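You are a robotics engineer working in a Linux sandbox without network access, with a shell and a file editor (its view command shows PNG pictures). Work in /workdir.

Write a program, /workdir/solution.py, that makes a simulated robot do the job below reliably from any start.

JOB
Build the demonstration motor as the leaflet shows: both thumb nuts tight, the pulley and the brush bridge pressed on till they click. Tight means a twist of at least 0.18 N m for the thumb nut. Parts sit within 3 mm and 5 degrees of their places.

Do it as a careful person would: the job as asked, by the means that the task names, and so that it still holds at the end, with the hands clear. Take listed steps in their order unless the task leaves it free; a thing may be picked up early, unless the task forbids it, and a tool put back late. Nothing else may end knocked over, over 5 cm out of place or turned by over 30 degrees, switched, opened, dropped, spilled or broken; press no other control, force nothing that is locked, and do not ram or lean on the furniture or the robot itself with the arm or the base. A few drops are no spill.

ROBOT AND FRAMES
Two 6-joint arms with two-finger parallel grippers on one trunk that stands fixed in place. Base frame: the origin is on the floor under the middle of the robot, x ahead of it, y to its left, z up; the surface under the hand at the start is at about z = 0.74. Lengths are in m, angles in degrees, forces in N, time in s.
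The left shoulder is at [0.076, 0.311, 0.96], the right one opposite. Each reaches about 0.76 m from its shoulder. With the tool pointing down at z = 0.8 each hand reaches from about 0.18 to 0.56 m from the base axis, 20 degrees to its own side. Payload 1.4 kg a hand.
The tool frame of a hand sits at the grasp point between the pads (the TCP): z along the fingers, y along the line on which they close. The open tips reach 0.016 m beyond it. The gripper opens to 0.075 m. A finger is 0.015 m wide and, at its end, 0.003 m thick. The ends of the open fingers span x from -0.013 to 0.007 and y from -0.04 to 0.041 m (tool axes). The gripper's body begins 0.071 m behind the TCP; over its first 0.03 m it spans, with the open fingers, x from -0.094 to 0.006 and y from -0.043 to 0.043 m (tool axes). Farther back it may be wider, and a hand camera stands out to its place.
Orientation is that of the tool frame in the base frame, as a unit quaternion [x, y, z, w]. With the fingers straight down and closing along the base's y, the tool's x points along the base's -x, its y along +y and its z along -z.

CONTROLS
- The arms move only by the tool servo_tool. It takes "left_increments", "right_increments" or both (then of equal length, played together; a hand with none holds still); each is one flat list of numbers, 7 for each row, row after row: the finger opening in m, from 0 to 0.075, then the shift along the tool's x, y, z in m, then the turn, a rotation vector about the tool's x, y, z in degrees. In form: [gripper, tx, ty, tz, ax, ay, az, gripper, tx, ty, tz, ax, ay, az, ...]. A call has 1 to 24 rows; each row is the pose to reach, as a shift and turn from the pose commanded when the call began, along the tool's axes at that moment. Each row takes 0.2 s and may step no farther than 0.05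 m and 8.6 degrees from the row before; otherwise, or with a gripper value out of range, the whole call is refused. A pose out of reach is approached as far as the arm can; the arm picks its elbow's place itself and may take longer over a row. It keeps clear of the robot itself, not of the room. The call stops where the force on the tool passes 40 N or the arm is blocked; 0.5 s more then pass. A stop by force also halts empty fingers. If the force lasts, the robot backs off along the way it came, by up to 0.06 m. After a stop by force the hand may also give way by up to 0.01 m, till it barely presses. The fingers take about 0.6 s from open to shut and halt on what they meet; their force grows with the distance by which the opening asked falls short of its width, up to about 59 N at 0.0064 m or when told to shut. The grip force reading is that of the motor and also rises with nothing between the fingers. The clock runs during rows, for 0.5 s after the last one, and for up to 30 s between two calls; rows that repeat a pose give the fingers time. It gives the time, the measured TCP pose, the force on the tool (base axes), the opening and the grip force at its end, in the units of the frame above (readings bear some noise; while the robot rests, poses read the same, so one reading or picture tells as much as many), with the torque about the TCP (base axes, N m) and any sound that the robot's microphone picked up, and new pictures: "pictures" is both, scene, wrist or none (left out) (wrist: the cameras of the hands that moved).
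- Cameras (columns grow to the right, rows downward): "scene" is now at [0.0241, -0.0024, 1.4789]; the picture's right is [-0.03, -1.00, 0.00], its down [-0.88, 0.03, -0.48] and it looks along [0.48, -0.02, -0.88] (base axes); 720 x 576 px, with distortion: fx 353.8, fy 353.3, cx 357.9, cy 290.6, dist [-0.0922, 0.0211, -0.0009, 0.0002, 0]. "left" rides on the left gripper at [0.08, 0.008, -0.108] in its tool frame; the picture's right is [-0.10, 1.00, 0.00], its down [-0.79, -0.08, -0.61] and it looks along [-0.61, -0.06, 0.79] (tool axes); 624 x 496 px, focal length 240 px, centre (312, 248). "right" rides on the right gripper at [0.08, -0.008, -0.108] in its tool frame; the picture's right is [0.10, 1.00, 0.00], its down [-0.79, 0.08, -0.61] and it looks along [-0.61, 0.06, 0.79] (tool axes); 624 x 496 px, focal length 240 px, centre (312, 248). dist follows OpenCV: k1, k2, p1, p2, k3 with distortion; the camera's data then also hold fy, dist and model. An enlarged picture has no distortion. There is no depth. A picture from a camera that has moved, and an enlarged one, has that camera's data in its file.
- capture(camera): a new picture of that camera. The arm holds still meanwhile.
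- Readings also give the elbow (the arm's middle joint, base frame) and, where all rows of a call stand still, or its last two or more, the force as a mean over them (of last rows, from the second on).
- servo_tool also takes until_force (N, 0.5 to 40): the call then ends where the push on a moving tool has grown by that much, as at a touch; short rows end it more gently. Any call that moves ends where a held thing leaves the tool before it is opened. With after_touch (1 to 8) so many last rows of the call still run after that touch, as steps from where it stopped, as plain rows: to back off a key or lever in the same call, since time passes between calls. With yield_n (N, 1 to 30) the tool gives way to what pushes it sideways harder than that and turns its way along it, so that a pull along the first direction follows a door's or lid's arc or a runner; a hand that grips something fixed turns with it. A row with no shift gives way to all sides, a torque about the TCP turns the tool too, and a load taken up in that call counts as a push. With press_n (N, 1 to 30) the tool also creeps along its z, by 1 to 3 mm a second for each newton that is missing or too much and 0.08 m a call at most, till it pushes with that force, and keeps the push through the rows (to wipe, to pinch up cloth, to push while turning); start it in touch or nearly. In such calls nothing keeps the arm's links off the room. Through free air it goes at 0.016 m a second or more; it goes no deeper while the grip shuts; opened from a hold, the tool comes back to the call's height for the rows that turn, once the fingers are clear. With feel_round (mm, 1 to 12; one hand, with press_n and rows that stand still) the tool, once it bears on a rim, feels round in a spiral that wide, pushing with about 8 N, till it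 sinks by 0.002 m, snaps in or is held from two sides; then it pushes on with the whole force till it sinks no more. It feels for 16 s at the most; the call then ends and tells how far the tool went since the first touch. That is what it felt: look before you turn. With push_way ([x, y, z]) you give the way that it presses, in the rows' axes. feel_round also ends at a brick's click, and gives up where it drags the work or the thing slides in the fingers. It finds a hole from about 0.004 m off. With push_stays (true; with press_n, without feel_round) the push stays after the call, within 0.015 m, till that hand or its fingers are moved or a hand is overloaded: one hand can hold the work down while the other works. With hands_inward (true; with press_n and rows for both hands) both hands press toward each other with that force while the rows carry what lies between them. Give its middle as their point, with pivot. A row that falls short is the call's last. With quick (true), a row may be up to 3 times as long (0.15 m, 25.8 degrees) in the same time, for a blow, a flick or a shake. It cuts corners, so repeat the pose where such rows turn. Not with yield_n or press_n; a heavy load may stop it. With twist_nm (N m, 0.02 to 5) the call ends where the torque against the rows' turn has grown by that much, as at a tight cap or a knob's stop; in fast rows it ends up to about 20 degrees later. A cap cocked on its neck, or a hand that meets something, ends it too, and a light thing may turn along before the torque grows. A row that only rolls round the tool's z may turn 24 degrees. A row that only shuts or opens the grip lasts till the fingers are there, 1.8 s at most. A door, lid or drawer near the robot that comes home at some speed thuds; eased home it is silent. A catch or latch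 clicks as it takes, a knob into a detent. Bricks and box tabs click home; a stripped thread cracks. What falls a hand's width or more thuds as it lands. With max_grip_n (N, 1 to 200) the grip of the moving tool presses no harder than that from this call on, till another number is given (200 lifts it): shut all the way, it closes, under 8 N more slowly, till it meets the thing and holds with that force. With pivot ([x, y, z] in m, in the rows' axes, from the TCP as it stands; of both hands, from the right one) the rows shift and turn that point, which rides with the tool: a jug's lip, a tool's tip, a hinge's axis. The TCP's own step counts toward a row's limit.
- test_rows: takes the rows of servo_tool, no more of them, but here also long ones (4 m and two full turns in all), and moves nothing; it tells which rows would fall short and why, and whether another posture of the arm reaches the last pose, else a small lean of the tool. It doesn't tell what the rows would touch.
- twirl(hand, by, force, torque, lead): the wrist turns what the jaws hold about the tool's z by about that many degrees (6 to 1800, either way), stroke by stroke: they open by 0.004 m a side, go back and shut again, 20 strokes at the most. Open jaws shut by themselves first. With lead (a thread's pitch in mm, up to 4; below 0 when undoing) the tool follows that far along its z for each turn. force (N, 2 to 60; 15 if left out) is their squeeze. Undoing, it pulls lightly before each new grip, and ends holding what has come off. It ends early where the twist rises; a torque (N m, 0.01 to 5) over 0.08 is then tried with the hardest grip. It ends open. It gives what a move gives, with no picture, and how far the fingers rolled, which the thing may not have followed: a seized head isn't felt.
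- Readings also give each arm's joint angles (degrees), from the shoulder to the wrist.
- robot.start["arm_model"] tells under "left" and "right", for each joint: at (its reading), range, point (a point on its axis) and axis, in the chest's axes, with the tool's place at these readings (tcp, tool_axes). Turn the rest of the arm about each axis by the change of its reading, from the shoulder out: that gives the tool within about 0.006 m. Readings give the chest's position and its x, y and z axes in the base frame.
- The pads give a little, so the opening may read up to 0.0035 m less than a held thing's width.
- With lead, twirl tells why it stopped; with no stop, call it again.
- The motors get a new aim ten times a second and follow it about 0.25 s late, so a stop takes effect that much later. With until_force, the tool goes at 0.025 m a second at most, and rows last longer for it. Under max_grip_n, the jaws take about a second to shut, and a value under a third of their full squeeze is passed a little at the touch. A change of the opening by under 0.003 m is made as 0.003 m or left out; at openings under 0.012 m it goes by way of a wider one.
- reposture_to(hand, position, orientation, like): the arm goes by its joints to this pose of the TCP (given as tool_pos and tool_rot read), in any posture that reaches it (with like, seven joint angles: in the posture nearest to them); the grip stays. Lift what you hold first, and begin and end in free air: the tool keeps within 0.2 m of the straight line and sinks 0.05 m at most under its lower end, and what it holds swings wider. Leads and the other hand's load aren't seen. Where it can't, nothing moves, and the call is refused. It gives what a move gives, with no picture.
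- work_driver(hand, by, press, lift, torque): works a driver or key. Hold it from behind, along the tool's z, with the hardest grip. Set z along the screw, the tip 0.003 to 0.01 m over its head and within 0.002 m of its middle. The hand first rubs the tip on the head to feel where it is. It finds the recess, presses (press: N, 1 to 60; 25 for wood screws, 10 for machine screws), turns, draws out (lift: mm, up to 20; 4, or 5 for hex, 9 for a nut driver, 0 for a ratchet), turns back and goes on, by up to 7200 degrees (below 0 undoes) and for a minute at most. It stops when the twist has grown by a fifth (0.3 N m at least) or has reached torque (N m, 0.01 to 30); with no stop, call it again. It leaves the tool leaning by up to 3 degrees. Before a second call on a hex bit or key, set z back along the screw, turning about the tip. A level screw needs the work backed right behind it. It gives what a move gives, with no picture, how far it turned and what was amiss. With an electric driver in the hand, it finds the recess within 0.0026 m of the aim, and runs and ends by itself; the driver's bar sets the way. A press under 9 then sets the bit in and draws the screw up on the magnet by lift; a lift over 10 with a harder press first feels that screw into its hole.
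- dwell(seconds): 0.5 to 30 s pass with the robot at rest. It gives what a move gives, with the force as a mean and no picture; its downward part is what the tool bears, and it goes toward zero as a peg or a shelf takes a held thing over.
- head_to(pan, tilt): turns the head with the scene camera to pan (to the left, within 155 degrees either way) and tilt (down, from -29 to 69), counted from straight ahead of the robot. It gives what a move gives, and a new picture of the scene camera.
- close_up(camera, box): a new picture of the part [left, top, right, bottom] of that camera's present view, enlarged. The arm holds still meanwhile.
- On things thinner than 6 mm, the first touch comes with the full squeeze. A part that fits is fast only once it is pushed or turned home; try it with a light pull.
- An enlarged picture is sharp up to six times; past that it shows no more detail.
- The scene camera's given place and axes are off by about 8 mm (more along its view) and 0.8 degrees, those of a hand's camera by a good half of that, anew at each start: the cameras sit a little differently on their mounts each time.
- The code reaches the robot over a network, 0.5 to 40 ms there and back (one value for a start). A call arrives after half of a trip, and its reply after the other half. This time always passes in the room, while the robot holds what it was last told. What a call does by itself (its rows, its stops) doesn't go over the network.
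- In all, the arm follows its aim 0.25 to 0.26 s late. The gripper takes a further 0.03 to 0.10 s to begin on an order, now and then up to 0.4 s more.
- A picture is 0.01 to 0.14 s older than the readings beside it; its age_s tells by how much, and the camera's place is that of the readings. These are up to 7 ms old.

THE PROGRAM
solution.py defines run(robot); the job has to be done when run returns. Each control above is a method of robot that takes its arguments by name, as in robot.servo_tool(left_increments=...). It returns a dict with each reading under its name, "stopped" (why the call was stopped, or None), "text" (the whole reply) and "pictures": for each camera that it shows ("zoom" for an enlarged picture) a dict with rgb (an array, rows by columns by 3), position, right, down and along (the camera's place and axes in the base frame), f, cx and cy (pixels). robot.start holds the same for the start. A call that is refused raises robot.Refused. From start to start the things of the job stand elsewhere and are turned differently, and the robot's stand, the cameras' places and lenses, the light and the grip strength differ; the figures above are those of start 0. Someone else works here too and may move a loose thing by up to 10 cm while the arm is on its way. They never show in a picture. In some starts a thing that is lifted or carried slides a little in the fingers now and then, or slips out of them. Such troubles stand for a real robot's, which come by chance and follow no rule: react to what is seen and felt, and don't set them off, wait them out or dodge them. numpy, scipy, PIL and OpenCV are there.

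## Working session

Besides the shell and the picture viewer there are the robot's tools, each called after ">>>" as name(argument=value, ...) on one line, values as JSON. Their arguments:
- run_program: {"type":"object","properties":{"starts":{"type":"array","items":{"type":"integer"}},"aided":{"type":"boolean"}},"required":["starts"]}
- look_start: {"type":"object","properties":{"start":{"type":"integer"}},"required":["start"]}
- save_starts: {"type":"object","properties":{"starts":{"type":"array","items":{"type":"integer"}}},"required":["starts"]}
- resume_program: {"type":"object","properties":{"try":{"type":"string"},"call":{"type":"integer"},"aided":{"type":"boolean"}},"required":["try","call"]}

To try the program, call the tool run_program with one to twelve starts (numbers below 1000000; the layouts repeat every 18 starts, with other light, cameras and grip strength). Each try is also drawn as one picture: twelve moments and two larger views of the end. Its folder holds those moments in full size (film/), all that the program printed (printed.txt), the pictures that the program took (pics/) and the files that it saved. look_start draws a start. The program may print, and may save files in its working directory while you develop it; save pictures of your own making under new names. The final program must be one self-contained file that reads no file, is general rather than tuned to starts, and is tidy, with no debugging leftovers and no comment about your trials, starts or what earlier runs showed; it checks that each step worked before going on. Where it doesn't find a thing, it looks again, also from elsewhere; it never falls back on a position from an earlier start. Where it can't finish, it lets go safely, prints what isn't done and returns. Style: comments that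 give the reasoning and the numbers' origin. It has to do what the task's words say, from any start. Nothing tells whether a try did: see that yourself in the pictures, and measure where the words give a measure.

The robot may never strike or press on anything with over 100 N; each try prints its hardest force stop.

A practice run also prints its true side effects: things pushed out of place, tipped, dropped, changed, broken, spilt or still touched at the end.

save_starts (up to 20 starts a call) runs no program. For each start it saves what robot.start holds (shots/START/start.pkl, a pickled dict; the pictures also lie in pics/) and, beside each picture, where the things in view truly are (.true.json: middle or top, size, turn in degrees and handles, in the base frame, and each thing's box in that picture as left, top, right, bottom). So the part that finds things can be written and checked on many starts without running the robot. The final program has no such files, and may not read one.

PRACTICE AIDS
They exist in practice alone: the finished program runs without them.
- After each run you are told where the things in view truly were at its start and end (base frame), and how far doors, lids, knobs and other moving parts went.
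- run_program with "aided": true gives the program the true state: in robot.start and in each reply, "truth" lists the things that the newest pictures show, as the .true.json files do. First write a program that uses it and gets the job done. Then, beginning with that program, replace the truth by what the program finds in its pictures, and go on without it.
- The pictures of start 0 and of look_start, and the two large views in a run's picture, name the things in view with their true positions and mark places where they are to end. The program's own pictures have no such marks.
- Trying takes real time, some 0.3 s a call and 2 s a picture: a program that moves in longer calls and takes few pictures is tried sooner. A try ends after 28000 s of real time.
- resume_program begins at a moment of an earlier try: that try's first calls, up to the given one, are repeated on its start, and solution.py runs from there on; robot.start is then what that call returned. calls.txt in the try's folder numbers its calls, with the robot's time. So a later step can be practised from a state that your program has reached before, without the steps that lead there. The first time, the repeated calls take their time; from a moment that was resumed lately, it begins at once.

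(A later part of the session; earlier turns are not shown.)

```bash
cd /workdir && cat src/f_arm.py src/g_cell.py
```

```text
# ---------------------------------------------------------------- the arms
# The numbers below were measured by comparing the readings with what the hand cameras saw.

GIVE = np.array([0, 0.089, 0.056, 0.5, 0.55, 0])        # degrees that each joint bends per N m
BAND = np.array([0.2, 0.62, 0.35, 0.3, 0.33, 0.27])     # degrees by which friction holds it back
BIAS = np.array([0, 0.05, -0.35, 0.05, 0, 0])           # degrees by which its aim must lead in any case
STIFF = np.array([80, 80, 80, 10, 10, 10])              # N m that each motor pulls per radian off its aim
# What differs from start to start: six joint offsets (degrees), the shift of the scene camera's
# frame against the arm's (mm), and the hand camera's shift (mm) and turn (degrees) on its mount.
ERRORS = np.r_[0.5, -0.9, 0, 0, 0, 0, [0] * 9]
ERROR_SPREAD = np.r_[1.3, 0.7, 0.9, 3, 2.5, 3, 10, 10, 4, [3.5] * 3, [0.5] * 3]
MOUNT = {hand: pose((0.0797, 0.0078 * k, -0.1086)) @ rot('z', 90 + 5.6 * k) @ rot('x', -37.75) for hand, k in SIDE.items()}
OPEN = 0.075
PADS = np.array([0, 0, 0.008])                          # the middle of the fingertips' pads


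class Trouble(Exception):
    """A step didn't go as planned."""


def joint_axes(frames):
    """A point on each joint's axis, and its direction."""
    shoulder, elbow, pitch, wrist, _ = frames
    return (np.array([apply(shoulder, (-SHOULDER_R, 0, 0))] + [T[:3, 3] for T in (shoulder, elbow, pitch, wrist, wrist)]),
            np.array([UP, shoulder[:3, 1], elbow[:3, 1], pitch[:3, 1], -wrist[:3, 0], -wrist[:3, 2]]))


def jacobian(hand, q, point=(0, 0, 0)):
    """How a point of the tool shifts (m) and turns (radians) for a radian of each joint."""
    frames = links(hand, q)
    places, axes = joint_axes(frames)
    return np.vstack([np.cross(axes, apply(frames[-1], point) - places).T, axes.T])


def sag(hand, q):
    """How far the joints bend under the arm's own weight, taken as five point masses (kg)."""
    shoulder, elbow, pitch, wrist, tcp = frames = links(hand, q)
    masses = np.array([apply(shoulder, (0, 0, 0.13)), apply(elbow, (0.13, 0, 0.05)), apply(pitch, (0, 0, -0.05)),
                       wrist[:3, 3], apply(tcp, (-0.03, 0, -0.1))])
    places, axes = joint_axes(frames)
    borne = 9.81 * np.triu(np.tile([1.2, 1.0, 0.4, 0.3, 0.8], (6, 1)), -1)
    lever = borne @ masses - borne.sum(1, keepdims=True) * places
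    return GIVE * (lever[:, 0] * axes[:, 1] - lever[:, 1] * axes[:, 0])


def small_pose(x):
    return pose(x[:3] * MM, turn(np.radians(x[3:])))


def eased(n):
    t = np.arange(1, n + 1) / n
    return 0.3 * t + 0.7 * t * t * (3 - 2 * t)


class Arm:
    """One arm. Its poses are true ones, in the frame of the scene camera; its joint angles are
    those that the motors read."""

    def __init__(self, robot, hand):
        self.robot, self.hand, self.errors = robot, hand, ERRORS.copy()
        self.opening, self.load, self.grasp = OPEN, None, None      # grasp: the load's pose in the tool
        self.hold, self.white, self.walls = None, None, []
        self.bias, self.clicked = BIAS, False
        self.take(robot.start)
        self.command, self.strained = self.q.copy(), np.zeros(6)

    def take(self, reply):
        self.reply = reply
        read = pose(reply[self.hand + '_tool_pos'], Rotation.from_quat(reply[self.hand + '_tool_rot']).as_matrix())
        q, finer = joints_read(self.hand, reply), ik(self.hand, read)
        self.q = finer if np.abs(finer - q).max() < 0.5 else q
        self.width = reply[self.hand + '_grip_width']
        self.force = np.array(reply.get(self.hand + '_mean force', reply[self.hand + '_ft_force']))
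        self.torque = np.array(reply[self.hand + '_torque'])
        self.clicked |= any('heard' in line and ('snap' in line or 'click' in line) for line in reply.get('text', '').splitlines())

    def lose_load(self):
        self.load.T, self.load.held, self.load = None, False, None

    # ---- where the hand truly is

    def pose_at(self, q, errors=None, bent=None):
        errors = self.errors if errors is None else errors
        T = fk(self.hand, q + errors[:6] + (sag(self.hand, q) if bent is None else bent))
        return shifted(T, self.offset(errors))

    def offset(self, errors):
        """The joint offsets move the TCP least near this working posture."""
        key = errors[:9].tobytes()
        if getattr(self, 'offset_of', None) != key:
            q = ik(self.hand, pose((0.38, 0.3 * SIDE[self.hand], 0.8)) @ DOWN)
            self.offset_of = key
            self.shift = (fk(self.hand, q) - fk(self.hand, q + errors[:6] + sag(self.hand, q)))[:3, 3] + errors[6:9] * MM
        return self.shift

    def joints_for(self, T):
        q = ik(self.hand, shifted(T, -self.offset(self.errors))) - self.errors[:6]
        return q - sag(self.hand, q)

    def leeway(self, T, q):
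        """The degrees left to the joints' limits. Every 1.25 mm that the arm keeps from the robot's
        stand and the walls, beyond the first 12, count as one."""
        return np.minimum(slack(q), 800 * (berth(self.hand, T, q, self.walls) - 0.012))

    def spare(self, T):
        """The leeway at this pose, or at each of many."""
        return self.leeway(T, ik(self.hand, shifted(T, -self.offset(self.errors))) - self.errors[:6])

    def reaches(self, T, spare=2.0):
        return self.spare(T) > spare

    @property
    def T(self):
        return self.pose_at(self.q)

    @property
    def mount(self):
        return MOUNT[self.hand] @ small_pose(self.errors[9:])

    def shape(self, opening=None, camera=True):
        return make_hand(round((self.width if opening is None else opening) / MM) / 2, camera)

    def calibrate(self, sightings, fingers):
        """Fits the errors to sightings, each (joints, a thing's pose in the camera's frame, its
        pose on the table), and to the fit of the fingers in the camera's frame."""
        bends = [sag(self.hand, q) for q, _, _ in sightings]

        def misses(x):
            mount, out = MOUNT[self.hand] @ small_pose(x[9:]), [(x - ERRORS) / ERROR_SPREAD]
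            for (q, seen, true), bent in zip(sightings, bends):
                T = self.pose_at(q, x, bent) @ mount @ seen
                out += [(T[:3, 3] - true[:3, 3]) / 0.0008, np.degrees(rotvec(T @ inv(true))) / 0.3]
            if fingers is not None:
                T = mount @ fingers
                out += [T[:3, 3] / 0.0003, np.degrees(rotvec(T)) / 0.5]
            return np.concatenate(out)
        self.errors = least_squares(misses, self.errors, loss='soft_l1', f_scale=2, x_scale=ERROR_SPREAD).x
        return misses(self.errors)[len(ERRORS):]

    # ---- pictures

    def look(self, P=None, half=0.05, white=None):
        """A picture of the hand's camera: all of it, or enlarged to half (m) round a point."""
        camera = self.T @ self.mount
        if P is not None:
            X = apply(inv(camera), P)
            u, w = (312, 248) + 240 * X[:2] / max(X[2], 0.03), max(42, 240 * half / max(X[2], 0.03))
            if w < 220:
                u = np.clip(u, (1.26 * w, w), (624 - 1.26 * w, 496 - w))
                box = [int(v) for v in (u[0] - 1.26 * w, u[1] - w, u[0] + 1.26 * w, u[1] + w)]
                return View(self.robot.close_up(camera=self.hand, box=box)['pictures']['zoom'], camera, white)
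        return View(self.robot.capture(camera=self.hand)['pictures'][self.hand], camera, white)

    # ---- moving

    def strain(self, q, push=(0, 0, 0), bear=1.0):
        """How far the command must lead for the hand to bear that share of its load's weight and
        to push with a force (N) and perhaps a torque (N m) at the pads, in the base's axes."""
        torques = np.r_[push, 0, 0, 0][:6] @ jacobian(self.hand, q, PADS)
        if self.load:
            torques += 9.81 * self.load.kind.mass * bear * jacobian(self.hand, q, apply(self.grasp, self.load.kind.middle))[2]
        return np.degrees(torques / STIFF)

    def commands(self, path, push, bear):
        """The command for each joint vector of a path: it leads by what friction takes away."""
        at, way, out = self.q, np.zeros(6), []
        aim = np.clip(self.command - self.strained, at + self.bias - BAND, at + self.bias + BAND)
        fading = self.strained - self.strain(at, push, bear)
        for i, q in enumerate(path):
            moves = np.abs(q - at) > 0.06
            way = np.where(moves, np.sign(q - at), way)
            aim, at = np.where(moves, q + self.bias + way * BAND, aim), np.where(moves, q, at)
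            self.strained = self.strain(q, push, bear) + fading * max(0.0, 1 - (i + 1) / min(3, len(path)))
            out.append(aim + self.strained)
        return out, way

    def send(self, commands, **how):
        """Plays joint commands as rows, split where a step would be longer than a row may be.
        Returns why the arm was stopped, if it was."""
        steps, last, longer = [], self.command, 3 if how.get('quick') else 1
        for q in np.clip(commands, Q_LOW + (0, 0, FOREARM_BEND + 2, 0, 0, 0), Q_HIGH):
            d, a = gap(fk(self.hand, last), fk(self.hand, q))
            n = 1 + int(max(d / 0.044, a / 7.6) / longer)
            steps += [last + (q - last) * (i + 1) / n for i in range(n)]
            last = q
        for i in range(0, len(steps), 24):
            back, rows = inv(fk(self.hand, self.command)), []
            for q in steps[i:i + 24]:
                D = back @ fk(self.hand, q)
                rows += [self.opening, *D[:3, 3], *np.degrees(rotvec(D))]
            self.take(self.robot.servo_tool(**{self.hand + '_increments': [float(v) for v in rows]}, **how))
            self.command, stopped = steps[i:i + 24][-1], self.reply['stopped']
            if stopped:
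                log('STOPPED', self.hand, stopped)
                self.command, self.strained = self.q.copy(), np.zeros(6)
                if self.load and 'left the tool' in stopped:
                    self.lose_load()
                return stopped

    def follow(self, path, learn=False, push=(0, 0, 0), bear=1.0):
        """Runs along joint vectors. learn: the way ends in free air, so what it falls short by
        tells how far the commands must lead on a way that goes on like it."""
        if np.min(slack(np.array(path))) < min(-4, slack(self.q) - 2):
            raise Trouble('the way leaves the %s arm\'s reach' % self.hand)
        commands, way = self.commands(path, push, bear)
        stopped = self.send(commands + commands[-1:])
        if stopped:
            raise Trouble('the %s arm was stopped: %s' % (self.hand, stopped))
        if learn:
            self.bias = np.clip(self.bias + 0.5 * np.abs(way) * np.clip(path[-1] - self.q, -0.5, 0.5), BIAS - 0.8, BIAS + 0.8)

    def swing(self, q0, q1):
        A, B = fk(self.hand, q0), fk(self.hand, q1)
        n = 1 + int(max(gap(A, B)[0] / 0.028, np.abs(q1 - q0).max() / 5))
        return [q0 + (q1 - q0) * t for t in eased(n)]

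    def move(self, T, speed=0.06, **how):
        """Goes straight to a pose, at about this speed (m/s)."""
        start = self.T
        d, a = gap(start, T)
        self.follow([self.joints_for(blend(start, T, t)) for t in eased(max(2, 1 + int(max(d, a * 0.003) / (0.2 * speed))))], **how)

    def approach(self, T, out, *distances):
        """Comes toward a pose against the direction out, by steps. Each joint then keeps its way
        and its friction, so that the last step lands within about half a millimetre."""
        for d in distances:
            self.move(shifted(T, d * out), learn=True)

    def steer(self, T, point, out, least=0.0):
        """How far (m) a point of the tool lies beside its line through T along out, and the change
        of the joints that brings it there, by at least so much, and turns the tool right about that
        line. It falls mostly to the wrist, whose friction is the smallest."""
        u, v, _ = level(out)
        S, now = np.array([np.r_[u, 0, 0, 0], np.r_[v, 0, 0, 0], np.r_[0, 0, 0, out]]), self.T
        J = S @ jacobian(self.hand, self.q, point)
        miss = S @ np.r_[apply(T, point) - apply(now, point), rotvec(T @ inv(now))]
        beside = math.hypot(*miss[:2])
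        miss[:2] *= max(1.0, least / (beside + 1e-6))
        return beside, np.degrees((J / STIFF).T @ np.linalg.solve(J / STIFF @ J.T, miss))

    def wiggle(self, change, point, out, force, torque, easing):
        """Changes its command, and meanwhile eases its push by so much (N), lets a sideways force (N)
        circle once at a point of the tool and a torque (N m) swing about the direction out."""
        J, centre = jacobian(self.hand, self.q, point), self.command + change
        u, v, _ = level(out)
        wrenches = [np.r_[force * (math.cos(a) * u + math.sin(a) * v) + easing * math.sin(a / 3) * out, torque * math.sin(1.5 * a) * out]
                    for a in np.arange(1, 12) * np.pi / 4]
        if self.send([centre + np.degrees(w @ J / STIFF) for w in wrenches] + [centre]):
            raise Trouble('the %s arm was stopped' % self.hand)

    def grip(self, opening, force=200):
        self.opening = opening
        self.send([self.command], max_grip_n=force)
        return self.width


# ---------------------------------------------------------------- looking and getting about

class Cell:
    """The robot at its table: what it knows of the things there, and how its arms get round them."""

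    def __init__(self, robot):
        self.robot, self.world = robot, World()
        self.arms = [Arm(robot, hand) for hand in SIDE]
        self.scene, self.levelled, self.white = None, np.eye(4), None
        self.trying, self.shunned = None, []            # the grip in use, and those that brought trouble

    # ---- free space

    def room(self, arm, T, opening=None, but=(), load=True, far=0.03):
        """The least gap (m) that the hand and its load would keep at this pose."""
        mine = [(arm.shape(opening), T)] + ([(arm.load.kind.shape, T @ arm.grasp)] if arm.load and load else [])
        return min(self.world.room(body, but, far) for body in mine)

    def route(self, arm, goal):
        """A way by the joints that keeps 15 mm off everything, or as much as its ends do."""
        def room(q):
            return self.room(arm, arm.pose_at(q), far=0.016)
        ends = [(arm.pose_at(q), min(0.015, room(q) - 0.001)) for q in (arm.q, goal)]
        least = min(0, *(arm.leeway(arm.pose_at(q), q) for q in (arm.q, goal))) - 0.5

        def clear(q):
            T = arm.pose_at(q)
            return arm.leeway(T, q) > least and room(q) >= min(0.015, *(r + 0.1 * gap(T, E)[0] for E, r in ends))
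        rng, up = np.random.default_rng(0), np.array([0, -1, 0, 0.6, 0, 0])
        routes = [[]] + [[arm.q + a * up, goal + b * up] for a, b in ((0, 8), (8, 0), (8, 8), (16, 16), (28, 28))]
        routes += [[q + rng.uniform(0, 30) * up + rng.normal(0, 10, 6) for q in (arm.q, goal)] for _ in range(40)]
        for via in routes:
            stops = [arm.q, *np.clip(np.reshape(via, (-1, 6)), Q_LOW + 1, Q_HIGH - 1), goal]
            path = [q for a, b in zip(stops, stops[1:]) for q in arm.swing(a, b)]
            if all(clear(q) and clear((p + q) / 2) for p, q in zip([arm.q] + path, path)):
                return path
        raise Trouble('no free way for the %s arm' % arm.hand)

    def travel(self, arm, goal):
        """Goes to a pose or to joint angles, round whatever is in the way."""
        q = arm.joints_for(goal) if goal.ndim == 2 else goal
        if slack(q) < -3:
            raise Trouble('out of the %s arm\'s reach' % arm.hand)
        if np.abs(q - arm.q).max() > 1.5:
            arm.bias = BIAS
            arm.follow(self.route(arm, q))
            if np.abs(q - arm.q).max() > 1.5 and np.linalg.norm(arm.force) < 6:
                # Nothing holds the hand back, so the robot has changed its aim to keep clear of itself.
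                log('RESYNC', arm.hand, (arm.q - q).round(1), arm.force)
                arm.command = arm.command + arm.q - q
                arm.follow(arm.swing(arm.q, q))

    def park(self, *arms):
        """Draws the arms up and a little outward, where they hide nothing from the scene camera."""
        for arm in arms or self.arms:
            self.travel(arm, np.array([30.0 * SIDE[arm.hand], -15, 95, 82, 90, 0]))

    # ---- the scene camera

    def zoom(self, P, half):
        """The scene camera's picture, enlarged to half (m) round a point."""
        X = apply(inv(self.levelled @ camera_of(self.scene)), P)
        x, f = X[:2] / X[2], self.scene['f']
        u, w = (self.scene['cx'], self.scene['cy']) + f * x * (1 + self.scene['dist'][0] * x @ x), f * half / X[2]
        box = np.clip([*(u - w), *(u + w)], 0, self.scene['rgb'].shape[1::-1] * 2).astype(int).tolist()
        picture = self.robot.close_up(camera='scene', box=box)['pictures']['zoom']
        return View(picture, self.levelled @ camera_of(picture), self.white)

    def overview(self):
        return top_view([self.zoom((0.41, y, PLATE), 0.33) for y in (0.22, -0.3)])

    def first_look(self):
        """Finds the base and levels the scene camera by it, then finds all that stays in place."""
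        world = self.world
        self.park()
        self.scene = self.robot.head_to(pan=0, tilt=60)['pictures']['scene']
        top = self.overview()
        top.white = self.white = rough_white(top)
        world.find_table(top)
        world.find_leaflet(top)
        found = world.find(world.base, top)
        if found.support < 0.45:
            raise Trouble('the base is not to be seen')
        view = self.zoom(found.T[:3, 3], 0.15)
        T = fit(BASE.shape, found.T, [view], reach=0.008).T
        self.levelled, self.white = levelling(T, view.eye) @ self.levelled, plate_white(view, T)
        world.base.T = levelling(T, view.eye) @ T
        top = self.overview()
        world.find_table(top)
        world.find_leaflet(top)
        world.find_boards(top)
        for arm in self.arms:
            arm.walls = world.walls
        for part in world.parts:
            self.spot(part, top)

    def spot(self, part, top):
        """Searches the top view for a part, and fits it in an enlarged picture."""
        world, part.T = self.world, None
        found = world.find(part, top)
        if found.T is not None:
            middle = apply(found.T, part.kind.middle)
            view = self.zoom(middle, 0.11)
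            found = world.refine(part, found.T, view)
            if found.support < 0.87 or not lies_flat(part.kind, found.T):
                found = max(found, world.near(part, view, middle, 0.012), key=lambda f: f.support)
            if found.support > FAIR_FIT:
                world.put(part, found.T)
        return found.support

    def locate_base(self, top=None):
        """Fits the base afresh in the scene camera's picture, and searches for it if it has gone."""
        world, found = self.world, Fit(None)
        for wide in (False, True):
            if wide:
                mounted = [p for p in world.parts if p.on_base is not None]
                for part in mounted:
                    part.T = None
                before, world.base.T = world.base.T, None
                guess = world.find(world.base, top or self.overview()).T
                world.move_base(before if guess is None else guess)
            view = self.zoom(world.base.T[:3, 3], 0.17)
            for reach in (0.005, 0.015):
                T = world.base.T
                found = max(found, fit(BASE.shape, T, [view], world.bodies([world.base]), reach, (T, (0.02, 0.02, 0.0005, 0.2, 0.2, 10))),
                            key=lambda f: f.support)
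            log('base', '%.2f' % found.support, six(inv(world.base.T) @ found.T))
            if found.support > 0.7 or wide and found.support > 0.5:
                return world.move_base(found.T)
        raise Trouble('the base is not to be seen')

    def look_again(self):
        """Checks that the base and the loose parts are where they were, and searches for the rest."""
        world = self.world
        self.park()
        top = self.overview()
        self.locate_base(top)
        loose = [part for part in world.parts if part.on_base is None and not part.held]
        for part in loose:
            if part.T is not None:
                found = world.refine(part, part.T, top)
                if found.support < 0.55 or apart(part.kind, found.T, part.T) > 0.005:
                    log('gone', part.kind.name, '%.2f' % found.support)
                    part.T = None
        for part in loose:
            if part.T is None:
                log('spot', part.kind.name, '%.2f' % self.spot(part, top))

    # ---- the hand cameras

    def viewpoint(self, arm, P, distance, yaw, tilt, roll=0.0):
        """The tool pose from which the hand's camera sees a point a little above its fingers."""
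        T = rot('z', yaw) @ DOWN @ rot('y', tilt) @ rot('x', roll)
        camera = T @ arm.mount
        return shifted(T, P - distance * unit(camera[:3, 2] - 0.33 * camera[:3, 1]) - camera[:3, 3])

    def calibrate(self, arm, count=5):
        """Looks at the base from several postures, as unlike as may be, to learn the arm's errors."""
        base, rng = self.world.base.T, np.random.default_rng(0)
        postures = []
        for _ in range(600):
            T = self.viewpoint(arm, base[:3, 3], rng.uniform(0.22, 0.3), -SIDE[arm.hand] * 35 + rng.uniform(-130, 130),
                               rng.uniform(-30, 40), rng.uniform(-30, 30))
            if arm.reaches(T, 6) and len(postures) < 50 and self.room(arm, T, far=0.05) > 0.045:
                postures.append(arm.joints_for(T))
        chosen = [min(postures, key=lambda q: abs(q[4] - 90) + abs(q[5]))]
        while len(chosen) < count:
            chosen.append(max(postures, key=lambda q: min(np.linalg.norm((q - c) * (1, 1, 1, 1, 1.5, 0.6)) for c in chosen)))
        sightings, finger_views, fingers = [], [], None
        for q in chosen[:1] + sorted(chosen[1:], key=lambda q: q[5]):
            self.travel(arm, q)
            view = arm.look(base[:3, 3], 0.15)
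            others = self.world.bodies([self.world.base]) + [(arm.shape(camera=False), arm.T)]
            best = Fit(None)
            # The wrist may be off by 6 degrees either way, so the fit starts from a ring of guesses.
            for a in np.vstack([(0, 0), circle(3.3, 6), circle(6.5, 12)]):
                guess = view.T @ small_pose(np.r_[0, 0, 0, a, 0]) @ inv(view.T) @ base
                best = max(best, fit(BASE.shape, guess, [view], others, 0.012), key=lambda f: f.support)
                if best.support > GOOD_FIT:
                    break
            if best.support > 0.7:
                sightings.append((arm.q, inv(view.T) @ best.T, base))
                arm.white = plate_white(view, best.T)
            if len(finger_views) < 3:
                finger_views.append(arm.look(apply(arm.T, (0, 0, -0.005)), 0.05))
                views = [View(v.picture, np.eye(4)) for v in finger_views]
                fingers = fit(arm.shape(camera=False), inv(MOUNT[arm.hand]), views, reach=0.008,
                              prior=(inv(MOUNT[arm.hand]), (0.004, 0.004, 0.004, 0.6, 0.6, 0.6)))
            miss = arm.calibrate(sightings, fingers.T)
            log('cal', arm.hand, q.round(), '%.2f %.2f' % (best.support, fingers.support), arm.errors.round(1), np.abs(miss).max().round(1))
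        if len(sightings) < 3:
            raise Trouble('the %s hand\'s camera doesn\'t find the base' % arm.hand)

    def sweep(self, part):
        """Looks for a part that the scene camera doesn't show with the hand cameras, from beyond."""
        world = self.world
        for arm in self.arms if part.kind in (POST, BAR, NUT) else self.arms[::-1]:
            self.park(*(other for other in self.arms if other is not arm))
            for x, y in ((0.48, 0.3), (0.48, 0.05), (0.3, 0.05), (0.3, 0.3), (0.4, 0.45), (0.6, 0.25), (0.6, 0.05)):
                P = np.array([x, y * SIDE[arm.hand], TABLE])
                poses = [self.viewpoint(arm, P, 0.27, yaw, tilt) for tilt in (15, 0, -15, -30) for yaw in range(-120, 121, 30)]
                poses = [T for T in poses if arm.reaches(T, 5) and self.room(arm, T) > 0.025]
                if poses:
                    self.travel(arm, max(poses, key=lambda T: -(T @ arm.mount)[2, 2]))
                    view, world.extra = arm.look(P, 0.19, arm.white), [(arm.shape(camera=False), arm.T)]
                    found, world.extra = world.find(part, view), []
                    note('sweep', view, [(part.kind.shape, found.T)], part.kind.name, '%.2f' % found.support)
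                    if found.support > 0.68:
                        return world.put(part, found.T)
        raise Trouble('the %s is nowhere to be seen' % part.kind.name)
```

```bash
cd /workdir && cat src/h_grasp.py src/i_job.py
```

```text
# ---------------------------------------------------------------- choosing grips

class Hold:
    """A way to grip a part: the tool's pose in the part's frame, the width between the pads, and
    a cost for how insecure it is."""

    def __init__(self, G, width, cost, lean):
        self.G, self.width, self.cost, self.lean = G, width, cost, lean


def make_holds(*faces, leans=range(-165, 181, 15)):
    """faces: (closing axis, width, heights of the pads' middle, cost), in mm. The fingers come from
    every side in steps of 15 degrees, and may stop a little short to keep their tips off the table."""
    return [Hold(pose((0, 0, z * MM)) @ rot('z', 90 * (axis == 'x')) @ DOWN @ rot('y', lean) @ pose(-PADS - (0, 0, short * MM)),
                 width * MM, cost + 0.02 * short ** 2, lean)
            for axis, width, heights, cost in faces for z in heights for lean in leans for short in (0, 2, 4, 6)]


MAGNET_HOLDS = make_holds(('x', 50, (52, 35), 0), ('y', 20, (52, 35), 0))
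HOLDS = {POST: make_holds(('y', 52, (38, 27), 0), ('x', 18, (38, 27), 0.2)),
         BAR: make_holds(('y', 52, (8,), 0.2), ('x', 18, (8,), 0)),
         NUT: make_holds(('y', 25.6, (11,), 0)),
         # To stand the pulley on edge, the hand must lean about 45 degrees at both ends and just clears the table.
         PULLEY: make_holds(('y', 34, (7.5,), 0)) + make_holds(('y', 34, (9.5,), 0.1), leans=(-48, -45, -38, 38)),
         ARMATURE: make_holds(('y', 44.4, (12,), 0)),
         RED: MAGNET_HOLDS, BLUE: MAGNET_HOLDS,
         BRIDGE: make_holds(('y', 52, (72, 62), 0), ('y', 52, (40,), 0.2), ('x', 16, (73,), 0.5))}


def turns(kind):
    """The turns after which a part does its job as before. A magnet keeps its letter up."""
    flips = twins(kind)[::2] if kind in (BAR, PULLEY) else [np.eye(4)]
    return np.array([F @ rot('z', a) for F in flips for a in range(0, 360, 15 if kind.round else 180)])


def aligned(kind, T, like):
    """Of the poses that look like T, the nearest to another."""
    T = min((T @ S for S in twins(kind)), key=lambda S: gap(S, like)[1] if not kind.round else -S[:3, 2] @ like[:3, 2])
    return pose(T[:3, 3], level(like[:3, 2], T[:3, 2]) @ like[:3, :3]) if kind.round else T


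def squared(kind, T):
    """A round part's pose, turned about its axis till its y is level."""
    across = np.cross(UP, T[:3, 2])
    if not kind.round or np.linalg.norm(across) < 0.05:
        return T
    return pose(T[:3, 3], np.array([np.cross(unit(across), T[:3, 2]), unit(across), T[:3, 2]]).T)


def way_out(G):
    """Upward, as nearly as the open fingers can leave a thing."""
    return unit(UP - G[2, 1] * G[:3, 1])


class Grip:
    """A hold at a place: the tool's pose there, how wide the fingers may open, and a cost."""

    def __init__(self, hold, T, opening, cost):
        self.hold, self.T, self.opening, self.cost = hold, T, opening, cost


class Site:
    """Tells at what cost an arm can take or let go of a part at one pose, for each of its holds.
    The cost grows as the hand leans (by the weight upright), as its joints near their limits and
    as it comes close to other things. way: the shift that it must be able to make with the part."""

    def __init__(self, cell, arm, part, T, way=0.05 * UP, upright=1.5, holds=None):
        self.cell, self.arm, self.part, self.T, self.way = cell, arm, part, squared(part.kind, T), way
        self.holds = holds or HOLDS[part.kind]
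        P = self.poses = (self.T @ turns(part.kind))[None] @ np.array([hold.G for hold in self.holds])[:, None]
        ground = cell.world.ground(apply(self.T, [part.kind.middle]), plate=False)[0]
        floor = min(ground, apply(self.T, part.kind.shape.corners)[:, 2].min()) + 0.0012
        fine = (P[..., 2, 2] < -0.25) & (np.abs(P[..., 2, 1]) < 0.75)
        fine[fine] = (P[fine][:, 2, :3] @ make_hand(15).corners.T).min(1) + P[fine][:, 2, 3] > floor
        P, self.bounds = P[fine], np.full(fine.shape, np.inf)
        spare = np.minimum(arm.spare(P), arm.spare(shifted(P, way)))
        cost = (1 - np.minimum(spare, 20) / 20) ** 2 * 2 + upright * (1 + P[:, 2, 2] + 2 * P[:, 2, 1] ** 2)
        self.bounds[fine] = np.where(spare > 3, cost, np.inf)
        self.costs, self.grips = self.bounds.min(1), {}         # as if nothing were in the way, till checked

    def grip(self, h):
        """The best grip with hold number h, or None."""
        if h not in self.grips:
            best = None
            for i in np.argsort(self.bounds[h]):
                if self.bounds[h, i] < (best.cost - 0.05 if best else np.inf):
                    found = self.rate(self.holds[h], self.poses[h, i], self.bounds[h, i])
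                    best = found if found and (best is None or found.cost < best.cost) else best
            self.grips[h], self.costs[h] = best, best.cost if best else np.inf
        return self.grips[h]

    def rate(self, hold, G, cost=0.0):
        best = None
        cost += 1.2 * sum(d < 0.03 and a < 25 for d, a in (gap(G, T) for T in self.cell.shunned))
        for play in (0.016, 0.008):
            opening = min(OPEN, hold.width + play)
            hand = self.arm.shape(opening)
            room = clearance((hand, G), (self.part.kind.shape, self.T), 0.004) + 0.005
            for shift in [out * way_out(G) for out in (0, 0.015, 0.03, 0.05)] + [self.way]:
                if room > 0.002:
                    room = min(room, self.cell.world.room((hand, shifted(G, shift)), [self.part], 0.008, 0.007))
            rated = cost + 3 * (1 - min(room, 0.008) / 0.008) ** 2 + 40 * (0.016 - play)
            if room > 0.002 and (best is None or rated < best.cost):
                best = Grip(hold, G, opening, rated)
            if room >= 0.007 or room < -0.003:
                break
        return best


def cheapest_chain(sites, ends, limit):
    """The cheapest chain of moves for a part from the first pose to one that may be the last.
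    sites[a][i] is arm a's Site at pose i, and ends[i] the cost of ending there. A move costs 1
    and its two grips. Grips are checked against the surroundings only once a chain counts on them.
    Returns the cost and the moves, each (site, grip, site, grip), or None beyond the limit."""
    insecure = np.array([hold.cost for hold in sites[0][0].holds], np.float32)
    costs = np.array([[site.costs for site in row] for row in sites], np.float32)
    moves = np.stack([(costs + costs[:, i:i + 1] + insecure).min(2) for i in range(len(ends))], 1) + 1
    for _ in range(1500):
        step, ahead = moves.min(0) + np.diag(np.full(len(ends), np.inf)), [np.array(ends, float)]
        for _ in range(4):
            ahead.append(np.minimum(ahead[0], (step + ahead[-1]).min(1)))
        total = ahead.pop()[0]
        if total >= limit:
            return None
        chain, i, checked = [], 0, True
        while not chain or ahead and (step[i] + ahead[-1]).min() < ends[i]:
            j = (step[i] + ahead.pop()).argmin()
            a = moves[:, i, j].argmin()
            h = (costs[a, i] + costs[a, j] + insecure).argmin()
            for k in (i, j):
                if h not in sites[a][k].grips or costs[a, k, h] != np.float32(sites[a][k].costs[h]):
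                    sites[a][k].grip(h)
                    checked &= sites[a][k].costs[h] < costs[a, k, h] + 0.15
                    costs[a, k, h] = sites[a][k].costs[h]
                    moves[a, k] = moves[a, :, k] = (costs[a] + costs[a, k] + insecure).min(1) + 1
            chain.append((sites[a][i], sites[a][i].grips[h], sites[a][j], sites[a][j].grips[h]))
            i = j
            if not checked:
                break
        if checked:
            return total, chain


# ---------------------------------------------------------------- taking parts up and setting them down

class Seat:
    """A part's place on the base (mm). It comes in against the direction out: entry is how far
    from its place it first meets the base, and clear how far it is free of everything."""

    def __init__(self, name, kind, place, entry, clear, R=np.eye(4), out=UP):
        self.name, self.kind, self.T = name, kind, pose(np.array(place) * MM) @ R
        self.entry, self.clear, self.out = entry * MM, clear * MM, np.array(out, float)


ALONG = rot('y', 90)
ENDS = (('commutator', -POST_X), ('pulley', POST_X))
BAR_TOP = POST_TOP + 12
# In the leaflet's order.
SEATS = ([Seat('post at the %s end' % end, POST, (x, 0, 0), STUD_TOP, 96) for end, x in ENDS]
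         + [Seat('armature', ARMATURE, (0, 0, AXIS_Z), 6.6, 48, ALONG)]
         + [Seat('bar at the %s end' % end, BAR, (x, 0, POST_TOP), STUD_TOP - POST_TOP, 44) for end, x in ENDS]
         + [Seat('thumb nut at the %s end' % end, NUT, (x, ROD_Y, BAR_TOP), STUD_TOP - BAR_TOP, 34) for end, x in ENDS]
         + [Seat('pulley', PULLEY, (86.9, 0, AXIS_Z), 13.1, 38, ALONG, (1, 0, 0)),
            Seat('red magnet', RED, (POCKET_X, -POCKET_Y, 0), POCKET_TOP, 92),
            Seat('blue magnet', BLUE, (POCKET_X, POCKET_Y, 0), POCKET_TOP, 92),
            Seat('brush bridge', BRIDGE, (PIN_X, 0, 0), PIN_TOP, 98)])
# How a part may rest on the table between two grips: first as it is wanted, then on the way there.
RESTS = {POST: (np.eye(4), ALONG), BAR: (np.eye(4), ALONG), NUT: (np.eye(4), ALONG), PULLEY: (ALONG, np.eye(4)), ARMATURE: (ALONG,),
         RED: (np.eye(4), rot('x', 90)), BLUE: (np.eye(4), rot('x', 90)), BRIDGE: (np.eye(4), ALONG)}


class Handler(Cell):
    """Takes parts up, sees how they lie in the hand and sets them down."""

    def __init__(self, robot):
        super().__init__(robot)
        self.reserved = []                              # poses that the base is still to pass through

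    # ---- planning

    def spots(self, arm, part, count):
        """Level places, on the table or a board, with room round them and in an arm's easy reach."""
        world, radius = self.world, part.kind.radius
        P = np.array([(x, y, TABLE) for x in np.arange(0.2, 0.54, 0.02) for y in np.arange(-0.6, 0.6, 0.02)])
        P = P[world.on_table(P, radius + 0.015)]
        rim = np.c_[circle(min(radius, 0.045) + 0.008, 12), np.zeros(12)]
        under = np.array([world.ground(P + d) for d in rim])
        P[:, 2] = under[0]
        P = P[(np.ptp(under, axis=0) == 0) & (under[0] < PLATE)]
        room = np.full(len(P), 0.2)
        for shape, T in world.bodies([part]) + [(BASE.shape, T) for T in self.reserved]:
            room = np.minimum(room, -depth_in(shape, apply(inv(T), P + 0.01 * UP)) - radius)
        reach = np.hypot(P[:, 0] - 0.06, P[:, 1] - 0.3 * SIDE[arm.hand])
        merit = np.minimum(room, 0.06) - 8 * (reach - 0.37) ** 2 - 0.03 * np.linalg.norm(P - part.middle, axis=1)
        chosen = []
        for i in np.argsort(-merit):
            if room[i] > 0.012 and reach[i] < 0.52 and len(chosen) < count and all(np.linalg.norm(P[i] - c) > 0.07 for c in chosen):
                chosen.append(P[i])
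        return chosen

    def rests(self, part, spots):
        """Poses in which a part can rest at these spots, each with the rank of its attitude."""
        kind, found = part.kind, []
        for P in spots:
            for rank, R in enumerate(RESTS[kind]):
                upright = R[2, 2] > 0.9
                for yaw in range(0, 1 if upright and kind.round else 180 if upright or kind in (BAR, PULLEY) else 360, 30):
                    T = rot('z', yaw) @ R @ pose(-kind.middle)
                    found.append((shifted(T, P - UP * apply(T, kind.shape.P)[:, 2].min()), rank))
        return found

    def seat_site(self, arm, part, seat):
        base = self.world.base.T
        site = Site(self, arm, part, base @ seat.T, base[:3, :3] @ seat.out * seat.clear, 1.5 if part.kind is PULLEY else 6)
        if part.kind is NUT:                            # only a hand that stands in line with the stud can turn it
            site.costs[[hold.lean != 0 for hold in site.holds]] = np.inf
        return site

    def nearer_arm(self, part):
        return self.arms[int(part.middle[1] < 0)]

    def plan(self, part, seat=None, regrips=True):
        """The cheapest chain of moves that brings a part to its seat or, with none, out of the way."""
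        arm, best = self.nearer_arm(part), None
        for arms, counts in ((self.arms, (0, 0)), ([arm], (2,)), (self.arms, (4, 4)))[0 if seat else 1:3 if regrips else 1]:
            rests = self.rests(part, [P for a, count in zip(arms, counts) if count for P in self.spots(a, part, count)])
            sites = [[Site(self, a, part, T) for T in [part.T] + [T for T, _ in rests]] + ([self.seat_site(a, part, seat)] if seat else [])
                     for a in arms]
            ends = [np.inf] * (len(rests) + 1) + [0] if seat else [np.inf] + [2.5 * rank for _, rank in rests]
            best = cheapest_chain(sites, ends, best[0] - 0.3 if best else 20) or best
            if best and best[0] < (3.3 if not rests else 9):
                break
        return best

    # ---- doing

    def sight(self, arm, part):
        """Fits a part in the hand camera's picture. Returns its pose, or None, and how much lower the
        table seems to this arm: at full stretch the hand is up to a centimetre higher than reckoned."""
        kind, world = part.kind, self.world
        picture, hand = arm.look(part.middle, kind.radius + 0.025).picture, arm.shape(camera=False)
        found, drop = Fit(None, -1), 0.0
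        for wide, higher in itertools.product((False, True), (0.002, 0.009)):
            if found.support < (0.87 if higher < 0.005 and not lies_flat(kind, part.T if found.T is None else found.T) else GOOD_FIT):
                view = View(picture, shifted(arm.T, higher * UP) @ arm.mount, arm.white)
                world.extra = [(hand, shifted(arm.T, higher * UP))]
                if part.on_base is not None:
                    new = fit(kind.shape, part.T, [view], world.bodies([part]), 0.008 if wide else 0.004)
                else:
                    new = world.near(part, view, part.middle, 0.015) if wide else world.refine(part, part.T, view)
                if new.support > found.support:
                    found, drop, best = new, higher, view
        world.extra = []
        note('sight', best, [(kind.shape, found.T)], kind.name, '%.2f' % found.support, drop, six(found.T @ inv(aligned(kind, part.T, found.T)))[3:], ((apply(found.T, kind.middle) - part.middle) / MM).round(1))
        if found.support < FAIR_FIT:
            return None, drop
        sunk = 0.0 if part.on_base is not None else np.clip(world.rested(kind, found.T, found.T[:3, 3] + 9 * UP)[2, 3] - found.T[2, 3], -0.005, 0.008)
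        return shifted(found.T, sunk * UP), drop + sunk

    def pick(self, arm, part, grip):
        """Grips a part and lifts it. Returns False if a close look calls for a new plan."""
        kind, hold, world, self.trying = part.kind, grip.hold, self.world, grip.T
        self.park(*(other for other in self.arms if other is not arm))
        if abs(arm.opening - grip.opening) > 0.002:
            arm.grip(grip.opening)
        self.travel(arm, shifted(grip.T, 0.05 * way_out(grip.T)))
        T, drop = self.sight(arm, part)
        if T is None:
            part.T = part.on_base = None
            raise Trouble('the %s is not where it was' % kind.name)
        like = grip.T @ inv(hold.G)
        moved, part.T = apart(kind, T, like), T
        options = squared(kind, T) @ turns(kind) if kind.round and abs(T[2, 2]) < 0.9 else [aligned(kind, T, like)]
        G = min((S @ hold.G for S in options), key=lambda S: gap(S, grip.T)[1])
        upended = kind in (RED, BLUE) and T[:3, 2] @ like[:3, 2] < 0
        if upended or gap(G, grip.T)[1] > 12 or moved > 0.018 or not arm.reaches(G, -2) or \
                moved > 0.01 and not Site(self, arm, part, T, holds=[hold]).rate(hold, G):
            log('REPLAN', kind.name, round(moved / MM, 1), round(gap(G, grip.T)[1], 1), upended)
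            return False
        tips = apply(G, arm.shape().corners)
        lift = max(0.0, (world.ground(tips, plate=False) + 0.0015 - tips[:, 2]).max())
        G, aim = shifted(G, -drop * UP), shifted(G, (lift - drop) * UP)
        arm.approach(aim, way_out(G), 0.028, 0.018, 0.009, 0)
        if 0.002 < gap(arm.T, aim)[0] and (arm.T - aim)[2, 3] > 0.0015:
            arm.move(shifted(aim, -0.0005 * UP))
        if gap(arm.T, aim)[0] > 0.005:
            raise Trouble('the fingers met something beside the %s' % kind.name)
        width = arm.grip(0.0)
        log('pick', arm.hand, kind.name, 'lean', hold.lean, 'w %.1f/%.1f' % (width / MM, hold.width / MM), six(inv(G) @ arm.T), 'drop %.1f' % (drop / MM), arm.force)
        part.on_base = None
        if abs(width - hold.width) > 0.004:
            part.T = None
            raise Trouble('the fingers missed the %s' % kind.name)
        # Closing centres the part and squares it to the pads.
        closed = inv(arm.T) @ G
        middle = apply(closed, PADS)
        arm.grasp = pose(middle * (1, 0, 1), level(closed[:3, 1], (0, 1, 0))) @ pose(-middle) @ closed @ inv(hold.G)
        arm.load, arm.hold, arm.bias, part.held = part, hold, BIAS, True
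        arm.move(shifted(arm.T, self.way_off(part)))
        self.inspect(arm, 0.003)
        return True

    def way_off(self, part):
        """The shift that lifts a part, or takes it off the rods, the pins or the shaft that it hangs on."""
        base = self.world.base.T
        for seat in SEATS:
            off = apply(inv(base), part.middle) - apply(seat.T, seat.kind.middle)
            along = off @ seat.out
            if seat.kind is part.kind and np.linalg.norm(off - along * seat.out) < 0.006 and -0.005 < along < seat.entry + 0.003:
                return base[:3, :3] @ seat.out * (seat.clear - along)
        return 0.05 * UP

    def inspect(self, arm, spread=0.001):
        """Measures how the load lies in the fingers: within about spread (m) of how it was taken to
        lie, unless the picture clearly says that it has slid or pivoted."""
        kind = arm.load.kind
        if arm.width < arm.hold.width - 0.006:
            arm.lose_load()
            raise Trouble('the %s slipped out of the fingers' % kind.name)
        picture = arm.look(apply(arm.T @ arm.grasp, kind.middle), kind.radius + 0.012).picture
        view = View(picture, arm.mount, arm.white)
        others = [(arm.shape(camera=False), np.eye(4))] + [(shape, inv(arm.T) @ T) for shape, T in self.world.bodies()]

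        def tried(guess, reach, spread):
            return fit(kind.shape, guess, [view], others, reach, (guess, (spread, 0.0005, spread, 1.5, 2000 * spread, 1.5)))
        found = tried(arm.grasp, 0.003, spread)
        enough = found.support + 0.08
        for slid, pivoted in itertools.product((0, 0.005, 0.01), (0, 10, -10, 22, -22)):
            if found.support < 0.76:
                new = tried(pose(PADS - slid * arm.T[2, :3] * (1, 0, 1)) @ rot('y', pivoted) @ pose(-PADS) @ arm.grasp, 0.005, 0.003)
                found = new if new.support > max(enough, found.support) else found
        note('held', view, [(kind.shape, found.T)] + others, kind.name, '%.2f' % found.support, found.count, six(pose(apply(found.T, kind.middle) - apply(arm.grasp, kind.middle), (found.T @ inv(arm.grasp))[:3, :3])))
        if found.support > 0.5:
            arm.grasp = found.T
        elif found.count > 0.1 * len(kind.shape.P):
            raise Trouble('the %s doesn\'t lie in the fingers as it should' % kind.name)

    def release(self, arm, opening):
        """Opens the fingers on a part that rests, and draws them off it."""
        part = arm.load
        arm.follow([arm.q], bear=0)
        part.T, part.held, arm.load, arm.bias = arm.T @ arm.grasp, False, None, BIAS
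        arm.grip(opening)
        self.rise(arm)

    def rise(self, arm, height=0.045):
        start = arm.T
        for shift in (height * way_out(start), 0.5 * height * way_out(start), -height * start[:3, 2]):
            if arm.reaches(shifted(start, shift), min(-2, arm.spare(start) - 1)):
                arm.move(shifted(start, shift))
                if gap(arm.T, start)[0] < 0.5 * np.linalg.norm(shift):
                    raise Trouble('the %s hand doesn\'t come free' % arm.hand)
                return

    def set_down(self, arm, grip):
        part, T, self.trying = arm.load, grip.T @ inv(grip.hold.G), grip.T
        self.travel(arm, shifted(T, 0.03 * UP) @ inv(arm.grasp))
        self.inspect(arm)
        G, stalled = T @ inv(arm.grasp), 0
        arm.approach(G, UP, 0.016, 0.006)
        for _ in range(9):                              # down till the table holds it back, also against 4 N
            height = (arm.T - G)[2, 3]
            arm.move(shifted(G, (height - 0.005) * UP), push=-2 * stalled * UP, bear=0.7)
            stalled = stalled + 1 if height - (arm.T - G)[2, 3] < 0.0025 else 0
            if stalled == 2:
                break
        log('down', six(pose(-T[:3, 3]) @ arm.T @ arm.grasp @ inv(T) @ pose(T[:3, 3])), arm.force)
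        self.release(arm, grip.opening)
        part.T = T

    def shift(self, move):
        """Carries a part from one rest to another."""
        here, take, _, leave = move
        if self.pick(here.arm, here.part, take):
            self.set_down(here.arm, leave)

    def put_aside(self, part):
        for _ in range(4):
            before, plan = part.middle, self.plan(part)
            if plan is None:
                raise Trouble('the %s is in the way and can\'t be gripped' % part.kind.name)
            log('ASIDE', part.kind.name, '%.1f' % plan[0], len(plan[1]))
            self.shift(plan[1][0])
            if np.linalg.norm(part.middle - before) > 0.02:
                return

    def put_back(self, arm):
        """Sets the load down in any way that it can rest, as it now lies in the fingers."""
        part = arm.load
        part.T, held = arm.T @ arm.grasp, [Hold(inv(arm.grasp), arm.hold.width, 0, 0)]
        grips = [Site(self, arm, part, T, 0.03 * UP, holds=held).grip(0) for T, _ in self.rests(part, self.spots(arm, part, 3))]
        grips = [grip for grip in grips if grip]
        if not grips:
            raise Trouble('there is no place to set the %s down' % part.kind.name)
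        self.set_down(arm, min(grips, key=lambda grip: grip.cost))
```

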